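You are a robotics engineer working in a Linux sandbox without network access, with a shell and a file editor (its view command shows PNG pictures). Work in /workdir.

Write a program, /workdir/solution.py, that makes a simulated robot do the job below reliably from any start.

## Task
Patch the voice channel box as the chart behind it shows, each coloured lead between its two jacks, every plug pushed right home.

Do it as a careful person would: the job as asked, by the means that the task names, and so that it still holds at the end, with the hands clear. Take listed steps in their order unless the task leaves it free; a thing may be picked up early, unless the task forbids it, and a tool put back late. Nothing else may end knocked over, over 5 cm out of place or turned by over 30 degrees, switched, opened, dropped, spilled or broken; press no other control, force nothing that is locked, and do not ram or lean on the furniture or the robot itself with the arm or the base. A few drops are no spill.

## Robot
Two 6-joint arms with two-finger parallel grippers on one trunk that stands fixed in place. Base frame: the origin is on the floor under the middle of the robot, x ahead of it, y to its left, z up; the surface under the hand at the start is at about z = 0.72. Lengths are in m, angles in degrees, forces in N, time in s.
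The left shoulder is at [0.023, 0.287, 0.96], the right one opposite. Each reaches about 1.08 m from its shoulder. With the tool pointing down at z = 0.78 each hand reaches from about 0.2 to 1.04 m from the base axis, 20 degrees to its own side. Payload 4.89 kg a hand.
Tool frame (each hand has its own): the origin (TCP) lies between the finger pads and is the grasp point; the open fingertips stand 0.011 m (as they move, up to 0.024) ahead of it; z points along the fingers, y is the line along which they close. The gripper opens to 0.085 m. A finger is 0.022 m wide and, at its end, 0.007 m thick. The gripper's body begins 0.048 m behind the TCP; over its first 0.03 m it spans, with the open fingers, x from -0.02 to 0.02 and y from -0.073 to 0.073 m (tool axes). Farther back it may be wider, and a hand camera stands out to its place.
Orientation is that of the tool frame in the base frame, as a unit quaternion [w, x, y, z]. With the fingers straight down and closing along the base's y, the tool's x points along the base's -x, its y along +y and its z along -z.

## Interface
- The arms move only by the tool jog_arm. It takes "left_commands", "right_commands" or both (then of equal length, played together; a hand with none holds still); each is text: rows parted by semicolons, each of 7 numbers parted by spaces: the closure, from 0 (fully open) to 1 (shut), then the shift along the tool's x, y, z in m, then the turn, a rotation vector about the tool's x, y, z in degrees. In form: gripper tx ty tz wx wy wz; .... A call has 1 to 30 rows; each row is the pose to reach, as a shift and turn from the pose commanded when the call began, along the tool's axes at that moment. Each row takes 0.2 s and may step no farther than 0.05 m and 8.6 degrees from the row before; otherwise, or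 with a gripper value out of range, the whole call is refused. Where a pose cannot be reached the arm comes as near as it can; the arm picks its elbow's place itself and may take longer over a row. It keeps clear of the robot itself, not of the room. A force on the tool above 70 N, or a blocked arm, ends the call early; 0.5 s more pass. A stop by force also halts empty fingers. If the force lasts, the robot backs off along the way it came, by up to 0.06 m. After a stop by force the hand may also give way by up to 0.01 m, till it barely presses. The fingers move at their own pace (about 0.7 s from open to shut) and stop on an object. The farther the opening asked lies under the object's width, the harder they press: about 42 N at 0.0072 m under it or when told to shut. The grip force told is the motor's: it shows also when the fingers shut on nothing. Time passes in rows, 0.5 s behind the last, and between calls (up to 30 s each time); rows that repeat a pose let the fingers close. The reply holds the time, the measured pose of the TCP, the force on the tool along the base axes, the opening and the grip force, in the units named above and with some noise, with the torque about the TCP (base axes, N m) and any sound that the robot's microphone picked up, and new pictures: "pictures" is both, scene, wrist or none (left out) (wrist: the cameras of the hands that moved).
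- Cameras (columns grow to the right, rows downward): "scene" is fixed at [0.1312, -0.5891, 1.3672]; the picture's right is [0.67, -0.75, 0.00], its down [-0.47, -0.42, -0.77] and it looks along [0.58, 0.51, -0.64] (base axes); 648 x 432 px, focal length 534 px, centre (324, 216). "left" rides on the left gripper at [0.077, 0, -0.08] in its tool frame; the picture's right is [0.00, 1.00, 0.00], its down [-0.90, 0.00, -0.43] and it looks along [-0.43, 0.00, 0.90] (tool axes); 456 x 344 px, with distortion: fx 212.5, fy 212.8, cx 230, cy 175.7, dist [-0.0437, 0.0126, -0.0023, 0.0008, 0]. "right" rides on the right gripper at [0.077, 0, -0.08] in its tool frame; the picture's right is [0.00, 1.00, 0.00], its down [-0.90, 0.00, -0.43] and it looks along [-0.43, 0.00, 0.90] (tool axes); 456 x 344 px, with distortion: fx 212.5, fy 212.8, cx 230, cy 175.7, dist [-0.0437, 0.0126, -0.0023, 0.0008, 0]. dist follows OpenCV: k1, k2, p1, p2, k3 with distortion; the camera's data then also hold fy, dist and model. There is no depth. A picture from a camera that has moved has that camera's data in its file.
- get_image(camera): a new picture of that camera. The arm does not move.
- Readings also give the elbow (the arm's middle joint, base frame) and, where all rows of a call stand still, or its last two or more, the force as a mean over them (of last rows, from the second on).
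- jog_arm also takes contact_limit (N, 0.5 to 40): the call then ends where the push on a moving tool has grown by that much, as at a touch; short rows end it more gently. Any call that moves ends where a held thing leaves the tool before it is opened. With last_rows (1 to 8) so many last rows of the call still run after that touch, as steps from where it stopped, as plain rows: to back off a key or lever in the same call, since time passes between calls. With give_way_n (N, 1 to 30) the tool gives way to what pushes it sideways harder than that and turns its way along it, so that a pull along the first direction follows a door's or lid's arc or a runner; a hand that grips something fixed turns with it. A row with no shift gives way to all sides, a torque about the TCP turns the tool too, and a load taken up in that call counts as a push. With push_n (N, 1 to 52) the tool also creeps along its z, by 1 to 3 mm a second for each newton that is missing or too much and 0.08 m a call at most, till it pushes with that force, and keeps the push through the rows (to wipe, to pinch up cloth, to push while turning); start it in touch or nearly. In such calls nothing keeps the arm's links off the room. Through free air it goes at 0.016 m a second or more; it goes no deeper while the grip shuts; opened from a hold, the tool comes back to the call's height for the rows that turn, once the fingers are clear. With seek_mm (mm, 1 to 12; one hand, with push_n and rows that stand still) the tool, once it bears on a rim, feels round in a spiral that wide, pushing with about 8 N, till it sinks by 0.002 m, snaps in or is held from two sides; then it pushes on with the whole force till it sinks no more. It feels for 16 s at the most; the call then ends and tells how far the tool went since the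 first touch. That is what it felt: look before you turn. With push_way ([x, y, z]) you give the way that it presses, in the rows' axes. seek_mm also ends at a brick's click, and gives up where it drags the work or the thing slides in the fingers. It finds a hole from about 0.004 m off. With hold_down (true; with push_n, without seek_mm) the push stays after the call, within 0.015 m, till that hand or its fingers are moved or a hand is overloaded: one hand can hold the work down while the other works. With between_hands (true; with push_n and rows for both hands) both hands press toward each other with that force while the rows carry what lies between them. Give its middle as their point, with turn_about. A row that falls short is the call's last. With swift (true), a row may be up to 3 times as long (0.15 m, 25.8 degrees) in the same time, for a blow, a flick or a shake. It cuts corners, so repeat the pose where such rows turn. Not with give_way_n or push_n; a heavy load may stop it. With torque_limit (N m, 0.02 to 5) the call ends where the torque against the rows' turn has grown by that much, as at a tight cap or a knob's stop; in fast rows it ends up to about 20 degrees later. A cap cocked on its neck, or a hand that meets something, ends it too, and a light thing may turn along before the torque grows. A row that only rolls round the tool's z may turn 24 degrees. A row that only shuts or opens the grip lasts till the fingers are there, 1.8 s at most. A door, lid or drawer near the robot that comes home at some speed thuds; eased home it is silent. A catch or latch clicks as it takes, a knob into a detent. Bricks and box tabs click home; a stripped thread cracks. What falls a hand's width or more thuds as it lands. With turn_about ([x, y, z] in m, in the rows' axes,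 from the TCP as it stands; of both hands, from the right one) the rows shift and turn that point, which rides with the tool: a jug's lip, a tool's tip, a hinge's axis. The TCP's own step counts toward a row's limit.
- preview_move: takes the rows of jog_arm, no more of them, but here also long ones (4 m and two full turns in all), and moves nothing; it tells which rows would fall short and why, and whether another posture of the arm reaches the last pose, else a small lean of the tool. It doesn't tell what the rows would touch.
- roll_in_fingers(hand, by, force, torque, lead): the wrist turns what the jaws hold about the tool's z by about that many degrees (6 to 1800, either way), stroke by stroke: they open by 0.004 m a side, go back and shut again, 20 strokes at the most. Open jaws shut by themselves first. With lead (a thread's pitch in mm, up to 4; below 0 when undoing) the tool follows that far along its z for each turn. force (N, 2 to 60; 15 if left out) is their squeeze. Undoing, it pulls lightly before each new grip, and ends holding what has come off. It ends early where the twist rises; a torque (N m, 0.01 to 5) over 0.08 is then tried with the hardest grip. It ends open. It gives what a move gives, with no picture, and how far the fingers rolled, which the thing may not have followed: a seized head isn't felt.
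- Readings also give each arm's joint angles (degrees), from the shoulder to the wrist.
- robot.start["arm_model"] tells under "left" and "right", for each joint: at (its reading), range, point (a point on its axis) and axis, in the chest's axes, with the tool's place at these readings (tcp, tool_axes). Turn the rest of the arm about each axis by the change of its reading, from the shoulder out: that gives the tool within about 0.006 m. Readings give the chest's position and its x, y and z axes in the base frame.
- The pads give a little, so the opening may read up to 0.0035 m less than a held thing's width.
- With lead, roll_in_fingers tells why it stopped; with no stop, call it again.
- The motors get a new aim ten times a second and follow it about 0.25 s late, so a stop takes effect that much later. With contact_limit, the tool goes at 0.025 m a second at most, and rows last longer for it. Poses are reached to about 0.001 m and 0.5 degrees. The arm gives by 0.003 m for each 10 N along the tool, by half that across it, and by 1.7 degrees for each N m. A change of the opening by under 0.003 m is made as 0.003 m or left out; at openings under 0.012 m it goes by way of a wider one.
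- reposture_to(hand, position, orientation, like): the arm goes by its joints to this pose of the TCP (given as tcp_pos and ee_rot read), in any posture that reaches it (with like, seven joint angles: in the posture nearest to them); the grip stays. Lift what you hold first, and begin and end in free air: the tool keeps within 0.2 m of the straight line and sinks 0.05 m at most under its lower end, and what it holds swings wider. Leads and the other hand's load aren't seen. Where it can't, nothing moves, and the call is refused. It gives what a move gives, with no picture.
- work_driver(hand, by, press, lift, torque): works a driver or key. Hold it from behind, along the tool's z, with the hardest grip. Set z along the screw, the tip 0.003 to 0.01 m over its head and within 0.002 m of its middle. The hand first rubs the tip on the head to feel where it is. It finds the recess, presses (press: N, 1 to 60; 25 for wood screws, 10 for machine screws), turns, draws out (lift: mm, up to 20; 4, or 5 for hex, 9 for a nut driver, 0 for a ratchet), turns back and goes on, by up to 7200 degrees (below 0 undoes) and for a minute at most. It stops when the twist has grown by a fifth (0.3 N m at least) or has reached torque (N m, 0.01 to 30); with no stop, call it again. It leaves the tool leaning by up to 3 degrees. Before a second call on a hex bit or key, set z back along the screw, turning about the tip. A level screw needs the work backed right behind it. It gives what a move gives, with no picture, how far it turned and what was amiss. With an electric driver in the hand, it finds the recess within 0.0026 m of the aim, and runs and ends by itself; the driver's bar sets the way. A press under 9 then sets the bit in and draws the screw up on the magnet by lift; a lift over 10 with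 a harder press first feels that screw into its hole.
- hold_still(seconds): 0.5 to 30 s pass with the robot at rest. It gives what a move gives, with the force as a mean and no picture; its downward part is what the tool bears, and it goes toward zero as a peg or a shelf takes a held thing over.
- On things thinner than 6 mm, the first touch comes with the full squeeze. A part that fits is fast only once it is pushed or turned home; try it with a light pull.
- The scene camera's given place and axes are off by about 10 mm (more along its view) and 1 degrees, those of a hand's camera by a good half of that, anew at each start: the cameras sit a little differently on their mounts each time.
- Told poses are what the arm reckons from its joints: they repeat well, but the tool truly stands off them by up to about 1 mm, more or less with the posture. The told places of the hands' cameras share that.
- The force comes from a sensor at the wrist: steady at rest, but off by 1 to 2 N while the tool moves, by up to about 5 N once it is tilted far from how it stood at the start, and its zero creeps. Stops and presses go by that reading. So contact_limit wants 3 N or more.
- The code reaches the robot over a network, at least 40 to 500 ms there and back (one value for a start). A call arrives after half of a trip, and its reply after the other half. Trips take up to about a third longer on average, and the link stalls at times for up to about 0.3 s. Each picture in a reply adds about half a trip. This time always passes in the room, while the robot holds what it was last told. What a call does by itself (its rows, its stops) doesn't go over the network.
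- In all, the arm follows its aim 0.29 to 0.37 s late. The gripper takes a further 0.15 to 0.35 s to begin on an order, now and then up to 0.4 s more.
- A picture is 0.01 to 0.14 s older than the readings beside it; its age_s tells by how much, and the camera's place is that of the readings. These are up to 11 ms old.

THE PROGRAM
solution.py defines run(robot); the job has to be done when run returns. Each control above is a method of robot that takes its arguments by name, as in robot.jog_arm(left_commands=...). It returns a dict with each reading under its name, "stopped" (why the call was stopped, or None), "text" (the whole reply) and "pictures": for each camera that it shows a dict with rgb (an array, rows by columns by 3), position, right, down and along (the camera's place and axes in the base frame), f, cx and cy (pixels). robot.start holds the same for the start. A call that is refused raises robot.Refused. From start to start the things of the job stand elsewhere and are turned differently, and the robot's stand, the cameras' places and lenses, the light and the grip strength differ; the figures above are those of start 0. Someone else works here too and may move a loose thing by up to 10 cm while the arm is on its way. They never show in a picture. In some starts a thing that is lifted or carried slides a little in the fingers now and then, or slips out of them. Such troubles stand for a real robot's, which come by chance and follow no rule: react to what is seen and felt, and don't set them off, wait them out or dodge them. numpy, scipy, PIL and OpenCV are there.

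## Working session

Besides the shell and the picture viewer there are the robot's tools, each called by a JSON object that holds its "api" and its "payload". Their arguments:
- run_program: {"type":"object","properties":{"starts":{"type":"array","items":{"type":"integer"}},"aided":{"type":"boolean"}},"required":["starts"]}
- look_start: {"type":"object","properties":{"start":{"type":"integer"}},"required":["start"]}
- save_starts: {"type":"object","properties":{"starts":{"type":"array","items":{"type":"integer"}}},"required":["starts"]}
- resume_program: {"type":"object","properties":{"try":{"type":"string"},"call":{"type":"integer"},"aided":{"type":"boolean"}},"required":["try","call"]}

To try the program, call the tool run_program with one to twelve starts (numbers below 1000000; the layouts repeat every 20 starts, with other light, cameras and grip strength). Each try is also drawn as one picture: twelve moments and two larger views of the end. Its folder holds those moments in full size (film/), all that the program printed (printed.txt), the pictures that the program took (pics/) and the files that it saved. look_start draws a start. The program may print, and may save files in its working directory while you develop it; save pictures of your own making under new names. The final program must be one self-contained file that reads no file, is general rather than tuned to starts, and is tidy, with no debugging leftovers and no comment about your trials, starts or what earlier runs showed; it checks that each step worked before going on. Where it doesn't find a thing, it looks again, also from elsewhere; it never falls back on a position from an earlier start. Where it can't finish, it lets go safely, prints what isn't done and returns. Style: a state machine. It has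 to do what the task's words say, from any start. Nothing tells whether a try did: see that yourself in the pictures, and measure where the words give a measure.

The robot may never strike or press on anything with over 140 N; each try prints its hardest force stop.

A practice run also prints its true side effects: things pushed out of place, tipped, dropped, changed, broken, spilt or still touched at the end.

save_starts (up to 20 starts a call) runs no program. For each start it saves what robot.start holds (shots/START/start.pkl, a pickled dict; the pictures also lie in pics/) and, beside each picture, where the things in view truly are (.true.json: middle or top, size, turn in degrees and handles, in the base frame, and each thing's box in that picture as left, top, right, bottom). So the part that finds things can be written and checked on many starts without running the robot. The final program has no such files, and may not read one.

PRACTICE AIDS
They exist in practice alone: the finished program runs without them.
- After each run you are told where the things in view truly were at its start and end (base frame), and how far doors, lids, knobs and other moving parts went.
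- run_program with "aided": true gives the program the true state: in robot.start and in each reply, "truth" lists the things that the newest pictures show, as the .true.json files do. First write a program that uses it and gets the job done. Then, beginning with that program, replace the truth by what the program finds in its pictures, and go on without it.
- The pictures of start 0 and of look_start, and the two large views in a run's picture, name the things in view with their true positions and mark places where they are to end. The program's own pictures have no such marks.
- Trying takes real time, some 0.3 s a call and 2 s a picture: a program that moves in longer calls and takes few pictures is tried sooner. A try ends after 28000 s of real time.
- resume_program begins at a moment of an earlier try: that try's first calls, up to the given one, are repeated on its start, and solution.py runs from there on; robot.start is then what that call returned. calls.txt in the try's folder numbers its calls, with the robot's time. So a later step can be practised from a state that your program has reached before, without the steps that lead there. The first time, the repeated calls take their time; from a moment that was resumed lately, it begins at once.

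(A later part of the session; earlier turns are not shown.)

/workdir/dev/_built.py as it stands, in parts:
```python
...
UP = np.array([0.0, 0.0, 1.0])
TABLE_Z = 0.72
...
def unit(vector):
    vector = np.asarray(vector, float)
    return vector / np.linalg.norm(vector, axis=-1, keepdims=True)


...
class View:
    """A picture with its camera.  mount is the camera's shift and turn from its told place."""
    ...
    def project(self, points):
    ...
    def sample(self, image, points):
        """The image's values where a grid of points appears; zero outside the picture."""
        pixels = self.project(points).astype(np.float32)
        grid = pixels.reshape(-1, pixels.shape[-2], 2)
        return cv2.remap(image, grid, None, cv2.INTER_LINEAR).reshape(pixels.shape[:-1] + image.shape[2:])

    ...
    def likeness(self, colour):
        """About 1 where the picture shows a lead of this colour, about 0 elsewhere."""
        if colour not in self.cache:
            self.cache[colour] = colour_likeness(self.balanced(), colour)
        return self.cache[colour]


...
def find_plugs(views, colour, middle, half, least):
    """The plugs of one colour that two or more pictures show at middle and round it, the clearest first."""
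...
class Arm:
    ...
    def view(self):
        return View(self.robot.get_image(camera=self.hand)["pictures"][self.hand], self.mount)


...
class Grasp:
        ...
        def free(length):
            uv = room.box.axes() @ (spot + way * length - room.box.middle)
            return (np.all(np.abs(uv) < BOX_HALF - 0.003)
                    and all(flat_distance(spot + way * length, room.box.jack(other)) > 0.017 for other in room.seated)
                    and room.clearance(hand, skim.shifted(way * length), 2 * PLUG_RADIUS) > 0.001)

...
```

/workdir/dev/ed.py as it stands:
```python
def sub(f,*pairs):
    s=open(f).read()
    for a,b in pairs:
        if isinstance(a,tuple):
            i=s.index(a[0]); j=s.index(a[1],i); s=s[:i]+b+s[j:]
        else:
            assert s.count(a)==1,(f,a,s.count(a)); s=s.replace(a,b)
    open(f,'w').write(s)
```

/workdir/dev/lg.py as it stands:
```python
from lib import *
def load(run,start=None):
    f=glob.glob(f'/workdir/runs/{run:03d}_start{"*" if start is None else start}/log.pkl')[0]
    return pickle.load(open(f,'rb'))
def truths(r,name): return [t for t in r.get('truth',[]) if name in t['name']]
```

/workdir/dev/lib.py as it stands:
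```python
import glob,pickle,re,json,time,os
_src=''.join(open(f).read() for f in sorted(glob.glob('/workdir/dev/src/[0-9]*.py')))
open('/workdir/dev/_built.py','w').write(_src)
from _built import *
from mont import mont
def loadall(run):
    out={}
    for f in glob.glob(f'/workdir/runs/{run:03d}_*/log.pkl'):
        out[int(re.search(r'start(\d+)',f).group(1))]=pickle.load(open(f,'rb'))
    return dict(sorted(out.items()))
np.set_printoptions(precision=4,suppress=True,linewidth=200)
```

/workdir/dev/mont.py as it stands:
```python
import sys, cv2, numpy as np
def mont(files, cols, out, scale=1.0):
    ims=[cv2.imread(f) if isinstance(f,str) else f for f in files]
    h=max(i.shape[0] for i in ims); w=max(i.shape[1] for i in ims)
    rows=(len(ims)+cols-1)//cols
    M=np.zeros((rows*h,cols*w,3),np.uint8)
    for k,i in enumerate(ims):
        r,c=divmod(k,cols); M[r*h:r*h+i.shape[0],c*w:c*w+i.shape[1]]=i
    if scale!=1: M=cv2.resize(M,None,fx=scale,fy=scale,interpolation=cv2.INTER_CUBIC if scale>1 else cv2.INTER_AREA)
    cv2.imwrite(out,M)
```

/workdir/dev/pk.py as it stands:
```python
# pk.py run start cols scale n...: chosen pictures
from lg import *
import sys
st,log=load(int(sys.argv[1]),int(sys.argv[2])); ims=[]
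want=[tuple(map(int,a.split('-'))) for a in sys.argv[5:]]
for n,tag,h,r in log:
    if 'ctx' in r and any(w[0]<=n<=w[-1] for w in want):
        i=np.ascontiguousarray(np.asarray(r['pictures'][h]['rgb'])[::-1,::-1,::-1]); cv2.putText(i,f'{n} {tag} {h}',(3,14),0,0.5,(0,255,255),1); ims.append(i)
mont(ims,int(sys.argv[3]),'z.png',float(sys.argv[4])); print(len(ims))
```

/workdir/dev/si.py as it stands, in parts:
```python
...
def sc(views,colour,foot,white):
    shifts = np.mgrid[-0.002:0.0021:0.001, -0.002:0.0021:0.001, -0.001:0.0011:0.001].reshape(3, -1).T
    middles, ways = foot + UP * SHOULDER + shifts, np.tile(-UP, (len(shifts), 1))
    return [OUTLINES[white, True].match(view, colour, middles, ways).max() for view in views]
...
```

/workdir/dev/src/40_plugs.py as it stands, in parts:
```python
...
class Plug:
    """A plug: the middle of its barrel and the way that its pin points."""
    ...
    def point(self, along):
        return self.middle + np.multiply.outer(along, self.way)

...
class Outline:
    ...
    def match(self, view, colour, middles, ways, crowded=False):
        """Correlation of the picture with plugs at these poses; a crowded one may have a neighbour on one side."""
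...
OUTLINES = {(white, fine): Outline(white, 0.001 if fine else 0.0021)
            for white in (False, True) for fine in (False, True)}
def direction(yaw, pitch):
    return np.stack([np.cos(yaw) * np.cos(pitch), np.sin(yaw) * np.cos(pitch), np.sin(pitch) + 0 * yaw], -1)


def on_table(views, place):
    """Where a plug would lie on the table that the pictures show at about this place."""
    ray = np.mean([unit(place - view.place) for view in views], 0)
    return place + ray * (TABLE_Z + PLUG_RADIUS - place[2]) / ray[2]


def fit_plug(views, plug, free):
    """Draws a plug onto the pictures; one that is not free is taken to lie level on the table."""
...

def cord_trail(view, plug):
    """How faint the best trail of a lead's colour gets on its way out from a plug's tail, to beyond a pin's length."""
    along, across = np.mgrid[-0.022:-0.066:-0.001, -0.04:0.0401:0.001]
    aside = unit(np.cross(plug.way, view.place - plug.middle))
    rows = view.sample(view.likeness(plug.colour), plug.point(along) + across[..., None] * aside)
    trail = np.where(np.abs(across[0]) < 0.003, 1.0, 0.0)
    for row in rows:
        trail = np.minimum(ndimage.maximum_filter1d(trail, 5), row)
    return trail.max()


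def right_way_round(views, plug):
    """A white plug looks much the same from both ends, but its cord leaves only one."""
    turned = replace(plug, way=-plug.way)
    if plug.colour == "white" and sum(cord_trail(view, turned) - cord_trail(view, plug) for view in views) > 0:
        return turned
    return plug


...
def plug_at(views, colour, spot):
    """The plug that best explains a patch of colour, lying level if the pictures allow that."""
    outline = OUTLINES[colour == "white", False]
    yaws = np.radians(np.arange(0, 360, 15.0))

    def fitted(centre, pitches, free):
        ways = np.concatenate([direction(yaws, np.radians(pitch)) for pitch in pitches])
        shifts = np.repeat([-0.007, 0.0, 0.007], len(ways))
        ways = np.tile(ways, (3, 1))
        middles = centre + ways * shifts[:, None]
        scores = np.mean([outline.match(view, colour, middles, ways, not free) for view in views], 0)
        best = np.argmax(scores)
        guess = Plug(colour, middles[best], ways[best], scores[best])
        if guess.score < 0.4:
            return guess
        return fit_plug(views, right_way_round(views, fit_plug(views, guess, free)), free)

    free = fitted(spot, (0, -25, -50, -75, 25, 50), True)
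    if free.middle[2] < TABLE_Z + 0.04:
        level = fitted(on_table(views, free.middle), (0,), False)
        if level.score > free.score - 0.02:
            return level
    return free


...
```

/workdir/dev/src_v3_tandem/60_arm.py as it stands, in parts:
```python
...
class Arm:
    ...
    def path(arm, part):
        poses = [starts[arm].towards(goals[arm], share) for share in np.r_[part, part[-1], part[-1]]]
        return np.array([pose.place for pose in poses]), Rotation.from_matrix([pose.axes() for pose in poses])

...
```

```bash
cd /workdir/dev; sed -n '/^def dev_first/,$p' ../runs/042_start16/solution.py; cat ../runs/045_start16/printed.txt | head; rm -f z.png; python3 pk.py 42 16 4 0.9 300-460
```

```text
def dev_first(job):
    restore(job, 38); arm = job.arm
    job.held = squarely_held(job.colour); job.seat = upright_pose(job.held, job.room.box.jack(job.jack), job.seat.yaw)
    arm.feel(job.seat.shifted(UP * 0.016), 35, 0.002); job.release(); top(job)
    for a, b in ((40, -30), (40, -30), (-30, 40), (-30, 40), (-30, 40), (-30, 40)):
        spin(job, ('IN', 5), a, b); top(job)
    return None
0:z-0.1 F3.1 p26.6 | -4:z-1.8 F6.2 p24.6 | -8:z-7.3 F4.9 p18.6 | -11:z-8.5 F8.6 p17.6 | -13:z-9.0 F11.4 p17.6 | -14:z-9.1 F12.1 p17.6 | -15:z-9.4 F13.5 p16.6 | -16:z-9.8 F15.0 p16.6 | -17:z-10.3 F16.3 p16.6 | -18:z-10.6 F16.8 p16.6 | -19:z-14.7 F10.9 p11.6 | -20:z-15.9 F10.5 p10.6 | -21:z-17.0 F10.4 p9.6 | -22:z-17.8 F10.5 p8.6 | -23:z-19.1 F10.5 p7.6 snap| -24:z-20.0 F10.5 p6.6 | -25:z-20.4 F11.9 p6.6 | -26:z-20.4 F14.0 p6.6 | -27:z-20.5 F16.1 p6.6 | -28:z-20.5 F18.0 p6.6 | -29:z-20.7 F19.9 p6.6 | -24:z-20.6 F10.9 p5.6 | -20:z-20.4 F2.9 p6.6 | -19:z-20.4 F0.9 p6.6 | -18:z-20.0 F-2.6 p6.6 | -17:z-19.5 F-7.4 p6.6 | -16:z-18.7 F-7.7 p7.6 | -15:z-18.1 F-7.7 p8.6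 | -12:z-15.3 F-8.2 p10.6 | -8:z-10.5 F-8.4 p15.6 | -4:z-4.2 F-1.6 p21.6 | 0:z0.3 F0.3 p26.6 pop| 4:z3.1 F0.6 p29.6 
proud r[-45, -45] y[-45, -45] w[-45, -45] b[23, 0] home 1 t 464Traceback (most recent call last):
  File "/workdir/dev/pk.py", line 9, in <module>
    mont(ims,int(sys.argv[3]),'z.png',float(sys.argv[4])); print(len(ims))
    ~~~~^^^^^^^^^^^^^^^^^^^^^^^^^^^^^^^^^^^^^^^^^^^^^^^^^
  File "/workdir/dev/mont.py", line 4, in mont
    h=max(i.shape[0] for i in ims); w=max(i.shape[1] for i in ims)
ValueError: max() iterable argument is empty
```

View /workdir/dev/z.png

```text
The path /workdir/dev/z.png does not exist. Please provide a valid path.
```

```bash
cd /workdir/dev; sed -n '/^def spin/,/^def dev_first/p' ../runs/042_start16/solution.py; rm -f z.png; python3 pk.py 41 16 3 1.0 0-20
```

```text
def spin(job, jack, a, b):
    foot = job.room.box.jack(jack); arm = job.arm; box = job.room.box
    job.jack = jack; job.held = squarely_held('blue'); job.seat = upright_pose(job.held, foot, box.yaw + a); around = job.seat
    job.travel(arm, job.before_box().shifted(UP * 0.03)); arm.grip(GRASP_OPENING)
    ok = arm.feel_along([around.backed(0.04).shifted(UP * 0.02 - heading(around.yaw) * 0.04), around.backed(0.03), around], 8)
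    arm.grip(0.0)
    poses = [upright_pose(job.held, foot, box.yaw + t) for t in np.linspace(a, b, 20)]
    arm.jog(np.array([p.place for p in poses]), Rotation.from_matrix([p.axes() for p in poses]))
    r = arm.robot.log[-1][3]
    print('spin', jack, a, b, ok, arm.opening, r[arm.hand + '_torque'], arm.heard, [(t['turned'] if 'turned' in t else t.get('yaw')) for t in r['truth'] if t['name'] == 'blue jumper plug'])
    job.seat = poses[-1]; job.release()
def dev_first(job):
4
```

View /workdir/dev/z.png

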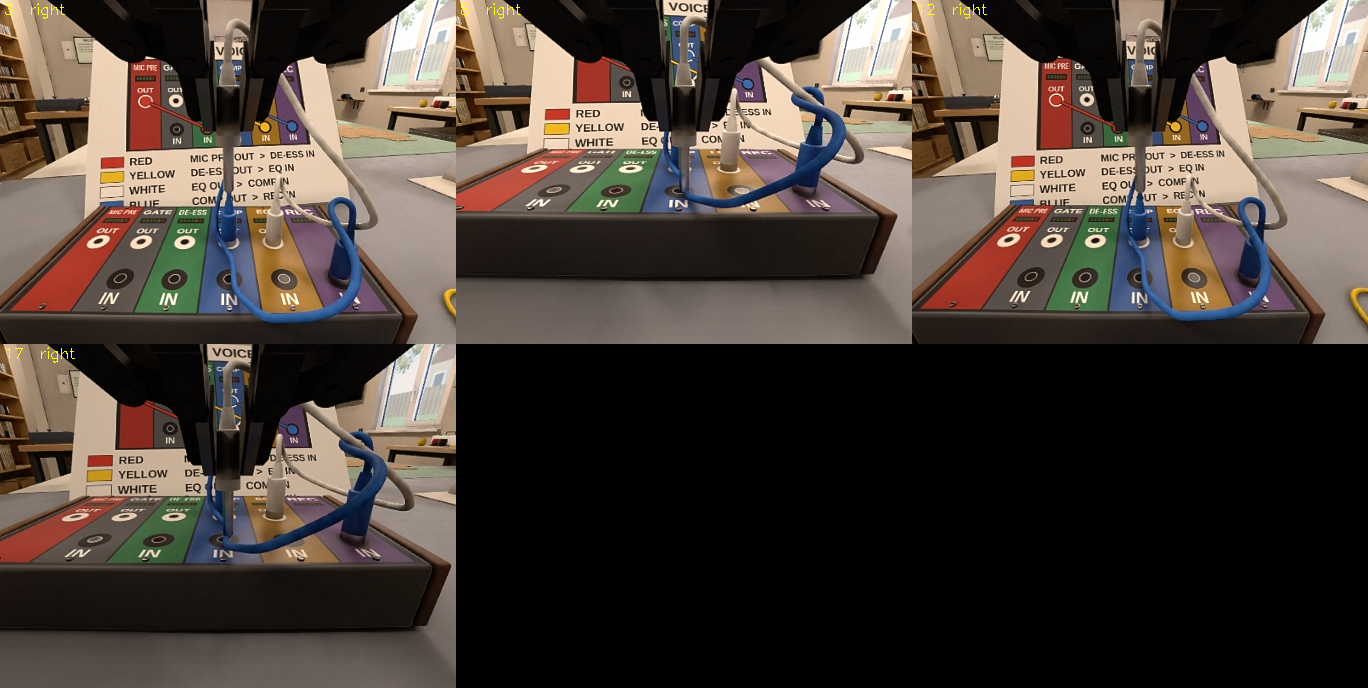

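```bash
cd /workdir/dev; awk '{n=substr($1,2)+0} n>=640 && n<=700' ../runs/038_start19/notes.txt | cut -c1-250; python3 - <<'E'
from lg import *
st,log=load(38,19)
for n,tag,h,r in log:
    if 652<=n<=672 and 'clock' in r: print(n,tag,h,r[h+'_tcp_pos'],r[h+'_force'],r[h+'_torque'],r[h+'_opening'],r[h+'_ee_rot'],(r['stopped'] or '')[:30], r.get('heard',''))
    if n in (656,657,658) and 'ctx' in r: print(r['ctx']['box'], r['ctx']['arms'][h][:3], r['ctx']['seated'])
E
rm -f z.png; python3 pk.py 38 19 3 1.0 645-680
```

```text
[643 1730s]     find_plugs yellow (0.534,-0.074,0.726 b-136 e0 s0.89) (0.736,-0.013,0.757 b13 e34 s0.86) (0.584,-0.024,0.760 b45 e4 s0.86) (0.641,-0.076,0.760 b-163 e4 s0.78) (0.747,-0.008,0.726 b-150 e0 s0.76) (0.616,0.004,0.766 b-154 e-2 s0.76) (0.
[647 1737s]     find_plugs yellow (0.534,-0.075,0.731 b-134 e-13 s0.94)
[647 1737s]     best_grasp (0.534,-0.075,0.731 b-134 e-13 s0.94) -> left (0.534,-0.075,0.731 b-134 e-13 s0.94) pitch -32 yaw 46 direct True merit 1.42
[655 1757s]     measure_plug 3 (0.535,-0.075,0.730 b-135 e-7 s0.93) err along 1.4 side 1.0 up -0.5 rise -2
[661 1775s] carry yellow ('IN', 4) 
[662 1778s]   ! carry left [0.555, -0.056, 0.8443] F [1.2, -3.6, -0.9] open 0.0141 lim 8  stopped in row 9 (left hand): contact
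[663 1778s] put_down yellow ('IN', 4) 
[664 1781s] let_go yellow ('IN', 4) 
[666 1786s]   ! withdraw left [0.5633, -0.0483, 0.8466] F [-0.2, -3.5, -0.2] open 0.0255 lim 8  stopped in row 14 (left hand): contact
[667 1792s]   ! check_box left [0.3906, 0.5605, 1.1006] F [0.4, 0.0, 0.8] open 0.0255 lim None pop 
[669 1797s]     find_box check_box 127.2
[669 1797s] measure_box yellow ('IN', 4) 
[672 1808s]     find_box measure_box ok
[674 1812s]     find_box measure_box 0.4
[674 1812s] locate yellow ('IN', 4) 
[681 1827s]     find_plugs yellow (0.517,-0.002,0.734 b-113 e-16 s0.90) (0.576,0.029,0.762 b-171 e11 s0.78)
[687 1836s]     find_plugs yellow (0.516,-0.003,0.734 b-112 e-16 s0.94)
[687 1836s]     best_grasp (0.516,-0.003,0.734 b-112 e-16 s0.94) -> right (0.516,-0.003,0.734 b-112 e-16 s0.94) pitch 0 yaw 68 direct False merit 0.67
[698 1857s]     measure_plug 3 (0.517,-0.002,0.733 b-113 e-15 s0.93) err along 0.6 side 1.3 up 1.8 rise 2
653 aim left [0.5603, -0.0469, 0.8634] [-0.9, -0.4, 2.4] [0.16, -0.24, 0.05] 0.0852 [-0.255, -0.373, 0.886, -0.107]  
654 aim left [0.5603, -0.0466, 0.8231] [-1.0, -0.9, 2.8] [0.26, -0.29, 0.05] 0.0852 [-0.255, -0.373, 0.886, -0.107]  
656 take left [0.5603, -0.0466, 0.8231] [-0.8, -0.8, 2.7] [0.24, -0.26, 0.04] 0.0252 [-0.255, -0.375, 0.885, -0.107]  
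657 take left [0.5411, -0.0682, 0.7712] [-0.9, -0.9, 3.3] [0.3, -0.33, 0.04] 0.0252 [-0.3, -0.366, 0.872, -0.126]  
658 take left [0.5408, -0.0685, 0.7477] [-1.2, -1.3, 2.8] [0.3, -0.33, 0.03] 0.0252 [-0.3, -0.366, 0.872, -0.126]  
659 take left [0.5408, -0.0683, 0.7507] [-1.3, -1.4, 2.6] [0.33, -0.32, 0.02] 0.0252 [-0.3, -0.366, 0.872, -0.126]  
660 take left [0.5408, -0.0682, 0.7507] [-1.1, -1.1, 2.5] [0.33, -0.33, 0.03] 0.0141 [-0.3, -0.366, 0.872, -0.126]  
661 take left [0.5551, -0.0547, 0.8126] [-1.4, -2.0, 1.3] [0.24, -0.27, -0.05] 0.0141 [-0.302, -0.365, 0.872, -0.126]  
662 carry left [0.555, -0.056, 0.8443] [1.2, -3.6, -0.9] [0.12, 0.07, -0.32] 0.0141 [-0.312, -0.358, 0.871, -0.125] stopped in row 9 (left hand):  
664 put_down left [0.5551, -0.0562, 0.7954] [-1.7, -1.3, 3.2] [0.32, -0.4, 0.07] 0.0141 [-0.31, -0.36, 0.871, -0.127]  
665 let_go left [0.5551, -0.0562, 0.7955] [-1.7, -1.0, 3.3] [0.3, -0.42, 0.08] 0.0255 [-0.31, -0.36, 0.871, -0.127]  
666 withdraw left [0.5633, -0.0483, 0.8466] [-0.2, -3.5, -0.2] [0.15, -0.07, -0.24] 0.0255 [-0.319, -0.354, 0.87, -0.127] stopped in row 14 (left hand): 
667 check_box left [0.3906, 0.5605, 1.1006] [0.4, 0.0, 0.8] [-0.02, 0.01, 0.01] 0.0255 [0.0, 0.0, 1.0, 0.0]  pop
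668 check_box right [0.562, -0.0249, 1.0164] [0.2, -0.5, -0.3] [0.08, -0.01, 0.04] 0.0852 [-0.03, -0.174, 0.984, -0.005]  
670 measure_box right [0.3906, -0.5609, 1.0997] [0.5, -0.2, -0.3] [0.04, 0.05, 0.05] 0.0852 [0.002, -0.002, 1.0, 0.001]  
671 measure_box left [0.6255, 0.0129, 1.0605] [-0.1, 0.1, 1.2] [-0.04, -0.06, 0.02] 0.0852 [-0.09, 0.002, 0.996, 0.002]  
10
```

View /workdir/dev/z.png

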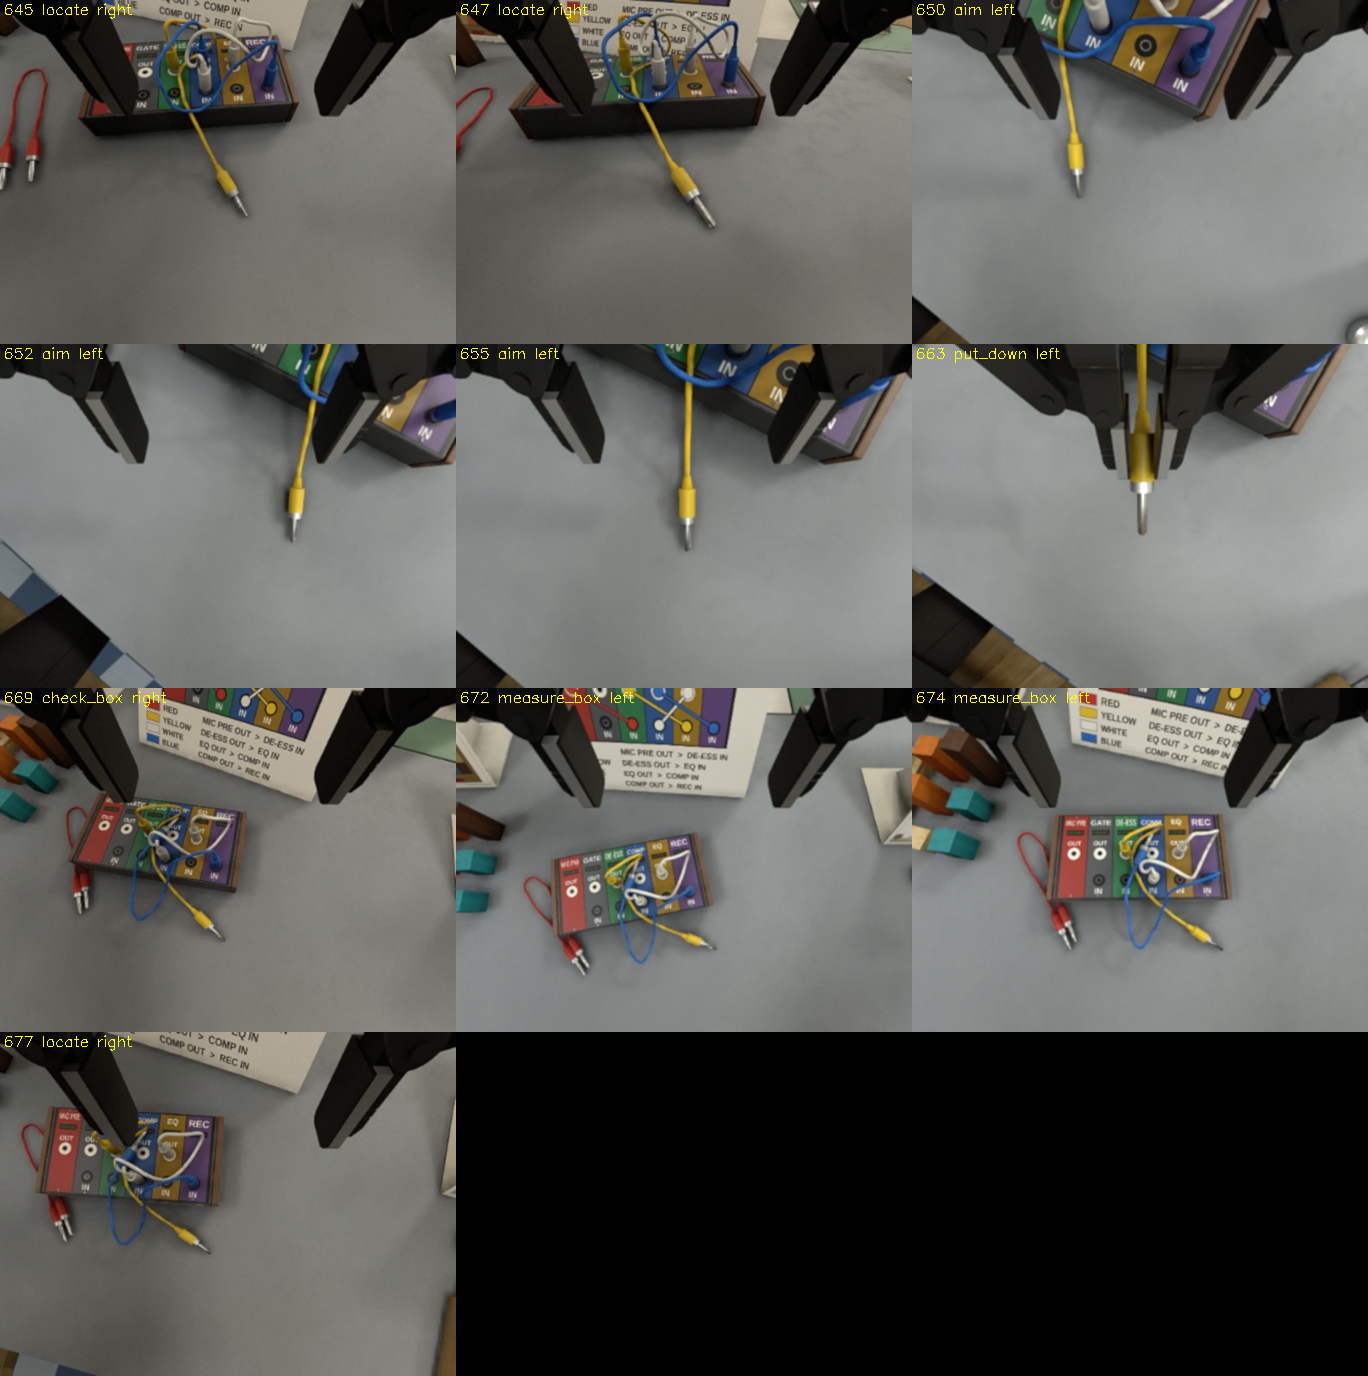

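```bash
cd /workdir/dev; cp -r src src_v6; cat wd.py lg.py lib.py ev.py mkset.py; ls -la set.pkl aim.pkl
```

```text
from lg import *
ims=[]; 
for f in ('aim.pkl','set.pkl'):
  rows=[]
  for x in pickle.load(open(f,'rb')):
    if x['colour']!='white': continue
    vs=[View(i,x['mount']) for i in x['pics']]
    for T in ([x['T']] if f=='aim.pkl' else x['T'][:1]):
        c=np.array(T['centre'])
        if max(np.linalg.norm(v.place-c) for v in vs)>0.385 or c[2]>0.75: continue
        e=np.radians(T['tilt']-90); o=OUTLINES[True,False]
        ways=direction(np.radians(np.arange(0,360,6.)),e); sc=np.mean([o.match(v,'white',c-ways*0.0135,ways) for v in vs],0); w=ways[sc.argmax()]
        p=fit_plug(vs,Plug('white',c-w*0.0135,w),True)
        if p.score<0.75 or np.linalg.norm(p.point(0.0135)-c)>0.008: continue
        q=fit_plug(vs,Plug('white',p.point(0.003),-p.way),True)
        a=np.arange(-0.06,0.0701,0.001)
        prof=np.mean([v.sample(v.balanced(),p.point(a)[None])[0].min(-1) for v in vs],0)
        rows.append((x['id'],np.mean([cord_trail(v,p)-cord_trail(v,replace(p,way=-p.way)) for v in vs]),prof/prof[52:69].mean(),(q.middle-p.middle)@p.way))
  print(f,len(rows),np.round(np.percentile([r[1] for r in rows],[0,5,25,50]),3),np.round(np.percentile([r[3] for r in rows],[5,50,95]),4))
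  A=np.array([r[2] for r in rows]); ims.append(cv2.resize((A*200).clip(0,255).astype(np.uint8),(655,4*len(A)),interpolation=cv2.INTER_NEAREST))
  if 0:
   for lo in range(-45,60,5): print(lo,np.round(np.percentile(A[:,lo+60:lo+65].mean(1),[2,50,98]),2),end='; ')
  print()
cv2.imwrite('z.png',np.vstack(ims))
from lib import *
def load(run,start=None):
    f=glob.glob(f'/workdir/runs/{run:03d}_start{"*" if start is None else start}/log.pkl')[0]
    return pickle.load(open(f,'rb'))
def truths(r,name): return [t for t in r.get('truth',[]) if name in t['name']]
import glob,pickle,re,json,time,os
_src=''.join(open(f).read() for f in sorted(glob.glob('/workdir/dev/src/[0-9]*.py')))
open('/workdir/dev/_built.py','w').write(_src)
from _built import *
from mont import mont
def loadall(run):
    out={}
    for f in glob.glob(f'/workdir/runs/{run:03d}_*/log.pkl'):
        out[int(re.search(r'start(\d+)',f).group(1))]=pickle.load(open(f,'rb'))
    return dict(sorted(out.items()))
np.set_printoptions(precision=4,suppress=True,linewidth=200)
# ev.py [step]: the detector on the saved pairs
import os; os.environ['OMP_NUM_THREADS']='1'; os.environ['OPENBLAS_NUM_THREADS']='1'
from lg import *
import sys, multiprocessing as mp
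cv2.setNumThreads(1)
S=pickle.load(open('set.pkl','rb'))
def one(i):
    x=S[i]; vs=[View(p,x['mount']) for p in x['pics']]; rng=np.random.default_rng(i)
    c=np.array(x['T'][0]['centre']); m=c+rng.normal(0,0.008,3)*[1,1,0.2]
    room=Room(); room.box=Panel(*x['ctx']['box']); room.chart=Panel(*x['ctx']['chart'],CHART_SLOPE,CHART_SCALE)
    seated=[room.box.jack(j)+UP*SHOULDER for j in x['ctx']['seated']]
    P=[p for p in find_plugs(vs,x['colour'],m,(0.09,0.09),0.55) if room.to_box(p.point(np.array([0.0,SHOULDER]))).min()>0.003 and room.to_chart(p.middle)>0.008 and p.middle[2]>TABLE_Z and all(np.linalg.norm(p.middle-q)>0.02 for q in seated)]
    d=max(np.linalg.norm(v.place-c) for v in vs); out=[]; used=set()
    for t in x['T']:
        cc=np.array(t['centre'])
        if np.abs(cc-m)[:2].max()>0.07: 
            used|={k for k,p in enumerate(P) if np.linalg.norm(p.point(0.0135)-cc)<0.03}; continue
        e=[np.linalg.norm(p.point(0.0135)-cc) for p in P]; f=[np.linalg.norm(p.point(-0.0135)-cc) for p in P]
        if e and min(e)<0.008: k=int(np.argmin(e)); out.append(('ok',P[k].score,min(e),cc[2])); used.add(k)
        elif f and min(f)<0.009: k=int(np.argmin(f)); out.append(('flip',P[k].score,min(f),cc[2])); used.add(k)
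        else: out.append(('miss',0,0,cc[2]))
    out+=[('false',p.score,0,p.middle[2]) for k,p in enumerate(P) if k not in used]
    return [(x['id'],x['colour'],d)+o for o in out]
if __name__=='__main__':
    step=int(sys.argv[1]) if len(sys.argv)>1 else 1
    R=sum(mp.Pool(2).map(one,range(0,len(S),step),4),[]); pickle.dump(R,open('ev.pkl','wb'))
    for near in (True,False):
        Q=[r for r in R if (r[2]<0.385)==near]; print('near' if near else 'far',Counter(r[3] for r in Q))
        for c in COLOURS:
            ok=np.array([r[4] for r in Q if r[3]=='ok' and r[1]==c]); print(' ',c,len(ok),np.round(np.percentile(ok,[0,5,50]),2) if len(ok) else '')
        print('  miss/flip',[(r[0],r[1][0],r[3][0],round(r[4],2)) for r in Q if r[3] in('miss','flip')][:25])
        print('  false',[(r[0],r[1][0],round(r[4],2),round(r[6],3)) for r in sorted(Q,key=lambda r:-r[4]) if r[3]=='false'][:10])
# mkset.py runs: pairs of locate views with the truth
from lg import *
import sys
S=[]
for run in sys.argv[1].split(','):
  for s,(st,log) in loadall(int(run)).items():
    P=[(n,t,h,r) for n,t,h,r in log if 'ctx' in r]
    k=0; last=None
    while k<len(P)-1:
        if P[k][1]=='locate' and P[k+1][1]=='locate' and P[k][2]==P[k+1][2]:
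            c=P[k][3]['ctx']; col=c['colour']; h=P[k][2]
            T=[t for t in truths(P[k+1][3],col+' jumper plug') if not(abs(t['centre'][2]-0.772)<0.004 and t['tilt']<8)]
            vs=[View(e[3]['pictures'][h],c['arms'][h][3]) for e in P[k:k+2]]
            T=[t for t in T if all(v.sees(np.array(t['centre']),12) for v in vs)]
            sig=(col,tuple(np.round([t['centre'] for t in T],3).ravel()),tuple(np.round(vs[0].place,2)),tuple(np.round(vs[1].place,2)))
            if T and sig not in [x['sig'] for x in S[-40:]]:
                S.append(dict(id=f'{run}/{s}/{P[k][0]}',pics=[e[3]['pictures'][h] for e in P[k:k+2]],mount=c['arms'][h][3],colour=col,T=T,ctx=c,sig=sig))
            k+=2
        else: k+=1
pickle.dump(S,open('set.pkl','wb')); print(len(S), S[0]['T'])
-rw-r--r-- 1 agent agent 267626462 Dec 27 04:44 aim.pkl
-rw-r--r-- 1 agent agent 449443298 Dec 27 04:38 set.pkl
```

```bash
cd /workdir/dev; python3 - <<'E'
import pickle
S=pickle.load(open('set.pkl','rb')); from collections import Counter; print(Counter(x['id'].split('/')[0] for x in S))
E
cp set.pkl set_old.pkl; python3 mkset.py 38; mv set.pkl set38.pkl; mv set_old.pkl set.pkl
python3 - <<'E'
from ed import sub
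sub('src/40_plugs.py',(('def cord_trail','def right_way_round'),'''def cord_trail(view, plug):
    """How faint the best trail of a lead's colour gets on its way out from a plug's tail, to beyond a pin's length."""
    along, across = np.mgrid[-0.068:0.024:0.001, -0.046:0.0461:0.001]
    aside = unit(np.cross(plug.way, view.place - plug.middle))
    seen = view.sample(view.likeness(plug.colour), plug.point(along) + across[..., None] * aside)
    seen[(along > -0.021) & (np.abs(across) < 0.010)] = 0.0
    from_tail = np.hypot(along + 0.022, across)
    trail = np.where(from_tail < 0.003, seen, 0.0)
    for _ in range(70):
        trail = np.minimum(cv2.dilate(trail, None), seen)
    return trail[from_tail > 0.044].max()


'''))
E
cat > wd2.py <<'E'
from lg import *
def old_trail(view, plug):
    along, across = np.mgrid[-0.022:-0.066:-0.001, -0.04:0.0401:0.001]
    aside = unit(np.cross(plug.way, view.place - plug.middle))
    rows = view.sample(view.likeness(plug.colour), plug.point(along) + across[..., None] * aside)
    trail = np.where(np.abs(across[0]) < 0.003, 1.0, 0.0)
    for row in rows:
        trail = np.minimum(ndimage.maximum_filter1d(trail, 5), row)
    return trail.max()
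if not os.path.exists('white.pkl'):
  W=[]
  for f in ('aim.pkl','set.pkl','set38.pkl'):
    for x in pickle.load(open(f,'rb')):
      if x['colour']!='white': continue
      vs=[View(i,x['mount']) for i in x['pics']]
      for T in ([x['T']] if f=='aim.pkl' else x['T']):
        c=np.array(T['centre'])
        if max(np.linalg.norm(v.place-c) for v in vs)>0.385 or c[2]>0.75: continue
        e=np.radians(T['tilt']-90); o=OUTLINES[True,False]
        ways=direction(np.radians(np.arange(0,360,6.)),e); sc=np.mean([o.match(v,'white',c-ways*0.0135,ways) for v in vs],0); w=ways[sc.argmax()]
        p=fit_plug(vs,Plug('white',c-w*0.0135,w),True)
        if p.score<0.7 or np.linalg.norm(p.point(0.0135)-c)>0.008: continue
        q=fit_plug(vs,Plug('white',p.point(0.003),-p.way),True)
        W.append((x['id'],x['pics'],x['mount'],(p.middle,p.way,p.score),(q.middle,q.way,q.score)))
  pickle.dump(W,open('white.pkl','wb'))
W=pickle.load(open('white.pkl','rb'))
if __name__=='__main__':
  R=[]
  for i,pics,m,p,q in W:
    vs=[View(a,m) for a in pics]; p=Plug('white',*p); q=Plug('white',*q)
    R.append([np.mean([f(v,p)-f(v,replace(p,way=-p.way)) for v in vs]) for f in (old_trail,cord_trail)]+[np.mean([f(v,replace(q,way=-q.way))-f(v,q) for v in vs]) for f in (old_trail,cord_trail)]+[p.score-q.score])
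  R=np.array(R); print(len(R)); print(np.round(np.percentile(R,[0,1,2,5,25,50],axis=0),3))
  for k in np.argsort(R[:,:4].min(1))[:14]: print(W[k][0],np.round(R[k],2))
E
python3 wd2.py
```

```text
Counter({'37': 260, '35': 213})
352 [{'name': 'blue jumper plug', 'centre': [0.54, -0.191, 0.727], 'size': [0.013, 0.013, 0.071], 'yaw': -130.0, 'tilt': 90, 'foot_top_z': [0.72, 0.733]}, {'name': 'blue jumper plug', 'centre': [0.517, -0.218, 0.727], 'size': [0.013, 0.013, 0.071], 'yaw': -130.0, 'tilt': 90, 'foot_top_z': [0.72, 0.733]}]
282
[[-0.149 -0.138 -0.146 -0.139 -0.006]
 [-0.092  0.066 -0.095  0.058  0.001]
 [ 0.054  0.119  0.017  0.169  0.003]
 [ 0.131  0.231  0.174  0.238  0.015]
 [ 0.526  0.535  0.534  0.541  0.032]
 [ 0.643  0.651  0.662  0.668  0.043]]
37/1/438 [-0.15  0.27 -0.15  0.26  0.01]
37/10/220 [-0.14 -0.14 -0.14 -0.14 -0.  ]
38/19/320 [-0.11  0.25 -0.12  0.26  0.02]
37/1/406 [-0.09  0.21 -0.09  0.22  0.  ]
38/19/324 [-0.08  0.22 -0.08  0.23  0.04]
37/13/227 [ 0.14  0.04 -0.03 -0.05  0.02]
37/10/323 [0.05 0.3  0.04 0.24 0.08]
37/1/442 [0.06 0.23 0.05 0.23 0.01]
38/16/168 [0.05 0.06 0.06 0.06 0.  ]
37/12/261 [0.07 0.08 0.06 0.05 0.03]
35/3/250 [0.06 0.07 0.21 0.21 0.04]
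38/19/271 [0.07 0.68 0.09 0.71 0.06]
38/19/486 [0.09 0.17 0.09 0.17 0.06]
35/3/244 [0.11 0.11 0.26 0.23 0.03]
```

```bash
cd /workdir/dev; cat > tp.py <<'E'
from lg import *
S=[x for x in pickle.load(open('set38.pkl','rb')) if x['id'].startswith('38/19') and x['colour']=='red']
pickle.dump(S[:30],open('touch.pkl','wb')); print(len(S))
E
python3 tp.py; cat > tp.py <<'E'
from lg import *
S=pickle.load(open('touch.pkl','rb')); ims=[]
for x in S[:14]:
    vs=[View(p,x['mount']) for p in x['pics']]; c=np.array([t['centre'] for t in x['T']]); m=c.mean(0)+[0.03,0.02,0]
    P=find_plugs(vs,'red',m,(0.09,0.09),0.5)
    print(x['id'],round(max(np.linalg.norm(v.place-c[0]) for v in vs),2),np.round(np.linalg.norm(c[0]-c[-1])*1e3),[(round(p.score,2),round(np.linalg.norm(c-p.point(0.0135),axis=1).min()*1e3)) for p in P[:4]])
    for v in vs:
        u=v.project(c.mean(0)).astype(int); ims.append(cv2.resize(np.pad(v.rgb,((40,40),(40,40),(0,0)))[u[1]:u[1]+80,u[0]:u[0]+80,::-1].astype(np.uint8),None,fx=2,fy=2))
mont(ims[:16],8,'z.png',1)
E
rm -f z.png; python3 tp.py
```

```text
23
38/19/793 0.37 15.0 [(0.8, 39), (0.65, 140), (0.6, 130)]
38/19/801 0.4 15.0 [(0.81, 1), (0.67, 137), (0.65, 143)]
38/19/814 0.49 0.0 [(0.74, 32), (0.67, 140), (0.63, 108)]
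38/19/821 0.38 15.0 [(0.84, 4)]
38/19/827 0.42 15.0 [(0.79, 35), (0.64, 140), (0.58, 126)]
38/19/833 0.37 15.0 [(0.85, 3), (0.65, 140), (0.61, 117)]
38/19/841 0.4 15.0 [(0.82, 2), (0.68, 138), (0.65, 147)]
38/19/851 0.55 15.0 []
38/19/858 0.4 15.0 [(0.75, 19), (0.65, 147), (0.64, 141)]
38/19/864 0.41 15.0 [(0.8, 3), (0.63, 122), (0.63, 121)]
38/19/870 0.37 15.0 [(0.88, 2), (0.65, 138), (0.53, 134)]
38/19/874 0.41 15.0 [(0.74, 37), (0.66, 137)]
38/19/892 0.38 15.0 [(0.87, 2), (0.65, 140), (0.58, 118)]
38/19/898 0.42 15.0 [(0.69, 38), (0.63, 139), (0.62, 131)]
```

View /workdir/dev/z.png

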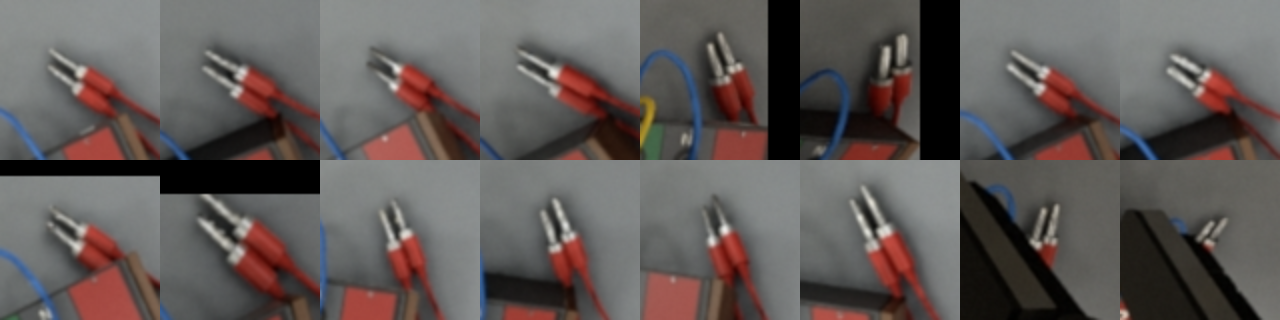

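```bash
cd /workdir/dev; sed -i 's/^S=pickle.load(open(.set.pkl.,.rb.))/S=pickle.load(open("set.pkl","rb"))+pickle.load(open("set38.pkl","rb"))/' ev.py; time python3 ev.py 4 | cut -c1-900
python3 - <<'E'
from ed import sub
sub('src/40_plugs.py',(('    def fitted(centre','        best = np.argmax(scores)'),'''    def fitted(centre, pitches, asides, free):
        ways = np.concatenate([direction(yaws, np.radians(pitch)) for pitch in pitches])
        middles = np.concatenate([centre + ways * along + np.cross(UP, ways) * aside
                                  for along in (-0.007, 0.0, 0.007) for aside in asides])
        ways = np.tile(ways, (3 * len(asides), 1))
        scores = np.mean([outline.match(view, colour, middles, ways, not free) for view in views], 0)
'''),("free = fitted(spot, (0, -25, -50, -75, 25, 50), True)","free = fitted(spot, (0, -25, -50, -75, 25, 50), (0.0,), True)"),
("""    if free.middle[2] < TABLE_Z + 0.04:
        level = fitted(on_table(views, free.middle), (0,), False)
""","""    if min(spot[2], free.middle[2]) < TABLE_Z + 0.04:
        level = fitted(on_table(views, spot), (0,), (-0.006, -0.003, 0.0, 0.003, 0.006), False)
"""))
E
python3 tp.py;  time python3 ev.py 4 | cut -c1-900
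```

```text
near Counter({'ok': 239, 'false': 69, 'miss': 15, 'flip': 1})
  red 46 [0.87 0.91 0.92]
  yellow 82 [0.83 0.85 0.9 ]
  white 61 [0.84 0.87 0.94]
  blue 50 [0.82 0.84 0.95]
  miss/flip [('35/6/65', 'b', 'm', 0), ('35/6/107', 'b', 'm', 0), ('37/10/428', 'y', 'm', 0), ('37/10/482', 'y', 'm', 0), ('37/10/616', 'y', 'm', 0), ('37/10/813', 'y', 'm', 0), ('37/10/895', 'y', 'm', 0), ('37/10/930', 'y', 'm', 0), ('37/10/1016', 'y', 'm', 0), ('38/10/174', 'w', 'm', 0), ('38/14/208', 'w', 'm', 0), ('38/18/340', 'y', 'm', 0), ('38/19/870', 'r', 'm', 0), ('38/19/870', 'r', 'f', 0.77), ('38/19/1281', 'r', 'm', 0), ('38/25/307', 'y', 'm', 0)]
  false [('38/18/340', 'y', 0.96, np.float64(0.736)), ('38/25/307', 'y', 0.96, np.float64(0.737)), ('38/16/445', 'y', 0.95, np.float64(0.738)), ('35/6/65', 'b', 0.88, np.float64(0.775)), ('38/19/641', 'y', 0.86, np.float64(0.76)), ('35/4/261', 'w', 0.85, np.float64(0.726)), ('38/10/435', 'y', 0.84, np.float64(0.726)), ('38/10/531', 'y', 0.84, np.float64(0.726)), ('38/10/481', 'y', 0.84, np.float64(0.726)), ('38/10/580', 'y', 0.84, np.float64(0.726))]
far Counter({'ok': 28, 'false': 12, 'miss': 7, 'flip': 2})
  red 7 [0.82 0.84 0.91]
  yellow 6 [0.87 0.88 0.91]
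  white 6 [0.73 0.76 0.88]
  blue 9 [0.93 0.93 0.94]
  miss/flip [('38/10/949', 'b', 'm', 0), ('38/10/972', 'b', 'm', 0), ('38/19/376', 'w', 'm', 0), ('38/19/814', 'r', 'm', 0), ('38/19/841', 'r', 'f', 0.77), ('38/19/841', 'r', 'm', 0), ('38/19/1025', 'r', 'm', 0), ('38/19/1098', 'r', 'f', 0.77), ('38/19/1098', 'r', 'm', 0)]
  false [('35/5/358', 'y', 0.76, np.float64(0.757)), ('37/3/464', 'y', 0.75, np.float64(0.754)), ('37/8/323', 'y', 0.74, np.float64(0.755)), ('35/5/80', 'b', 0.73, np.float64(0.826)), ('37/3/545', 'r', 0.72, np.float64(0.726)), ('37/3/79', 'b', 0.68, np.float64(0.812)), ('35/1/81', 'b', 0.68, np.float64(0.77)), ('35/1/126', 'b', 0.68, np.float64(0.815)), ('35/1/81', 'b', 0.66, np.float64(0.821)), ('37/3/79', 'b', 0.62, np.float64(0.812))]
38/19/793 0.37 15.0 [(0.8, 39), (0.65, 140), (0.6, 130)]
38/19/801 0.4 15.0 [(0.74, 37), (0.67, 137), (0.65, 143)]
38/19/814 0.49 0.0 [(0.74, 32), (0.67, 140), (0.63, 108)]
38/19/821 0.38 15.0 [(0.8, 40)]
38/19/827 0.42 15.0 [(0.72, 41), (0.64, 140), (0.58, 126)]
38/19/833 0.37 15.0 [(0.81, 39), (0.65, 140), (0.61, 117)]
38/19/841 0.4 15.0 [(0.75, 38), (0.68, 138), (0.65, 147)]
38/19/851 0.55 15.0 []
38/19/858 0.4 15.0 [(0.81, 42), (0.65, 147), (0.64, 141)]
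38/19/864 0.41 15.0 [(0.71, 41), (0.63, 122), (0.63, 121)]
38/19/870 0.37 15.0 [(0.8, 39), (0.65, 138), (0.53, 134)]
38/19/874 0.41 15.0 [(0.74, 37), (0.66, 137)]
38/19/892 0.38 15.0 [(0.8, 41), (0.65, 140), (0.58, 118)]
38/19/898 0.42 15.0 [(0.69, 38), (0.63, 139), (0.62, 131)]
near Counter({'ok': 239, 'false': 67, 'miss': 16})
  red 47 [0.85 0.91 0.92]
  yellow 81 [0.83 0.85 0.9 ]
  white 61 [0.84 0.87 0.94]
  blue 50 [0.82 0.84 0.95]
  miss/flip [('35/6/65', 'b', 'm', 0), ('35/6/107', 'b', 'm', 0), ('37/10/403', 'y', 'm', 0), ('37/10/428', 'y', 'm', 0), ('37/10/482', 'y', 'm', 0), ('37/10/616', 'y', 'm', 0), ('37/10/813', 'y', 'm', 0), ('37/10/895', 'y', 'm', 0), ('37/10/930', 'y', 'm', 0), ('37/10/1016', 'y', 'm', 0), ('38/10/174', 'w', 'm', 0), ('38/14/208', 'w', 'm', 0), ('38/18/340', 'y', 'm', 0), ('38/19/870', 'r', 'm', 0), ('38/19/1281', 'r', 'm', 0), ('38/25/307', 'y', 'm', 0)]
  false [('38/18/340', 'y', 0.96, np.float64(0.736)), ('38/25/307', 'y', 0.96, np.float64(0.737)), ('35/6/65', 'b', 0.88, np.float64(0.775)), ('38/19/641', 'y', 0.86, np.float64(0.76)), ('35/4/261', 'w', 0.85, np.float64(0.726)), ('38/10/435', 'y', 0.84, np.float64(0.726)), ('38/10/531', 'y', 0.84, np.float64(0.726)), ('38/10/580', 'y', 0.84, np.float64(0.726)), ('38/10/336', 'y', 0.84, np.float64(0.726)), ('38/10/388', 'y', 0.83, np.float64(0.726))]
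far Counter({'ok': 28, 'false': 13, 'miss': 6, 'flip': 3})
  red 7 [0.9  0.9  0.91]
  yellow 6 [0.87 0.88 0.91]
  white 6 [0.73 0.76 0.88]
  blue 9 [0.93 0.93 0.94]
  miss/flip [('38/10/949', 'b', 'm', 0), ('38/10/972', 'b', 'm', 0), ('38/19/376', 'w', 'm', 0), ('38/19/841', 'r', 'f', 0.77), ('38/19/841', 'r', 'm', 0), ('38/19/1025', 'r', 'f', 0.78), ('38/19/1025', 'r', 'm', 0), ('38/19/1098', 'r', 'f', 0.77), ('38/19/1098', 'r', 'm', 0)]
  false [('37/1/583', 'y', 0.78, np.float64(0.752)), ('35/5/358', 'y', 0.76, np.float64(0.757)), ('37/3/464', 'y', 0.75, np.float64(0.754)), ('37/8/323', 'y', 0.74, np.float64(0.755)), ('35/5/80', 'b', 0.73, np.float64(0.826)), ('37/3/545', 'r', 0.72, np.float64(0.726)), ('37/3/79', 'b', 0.68, np.float64(0.812)), ('35/1/81', 'b', 0.68, np.float64(0.77)), ('35/1/126', 'b', 0.68, np.float64(0.815)), ('35/1/81', 'b', 0.66, np.float64(0.821))]
real	1m54.821s
user	3m32.228s
sys	0m10.028s

real	1m58.645s
user	3m35.743s
sys	0m15.739s
```

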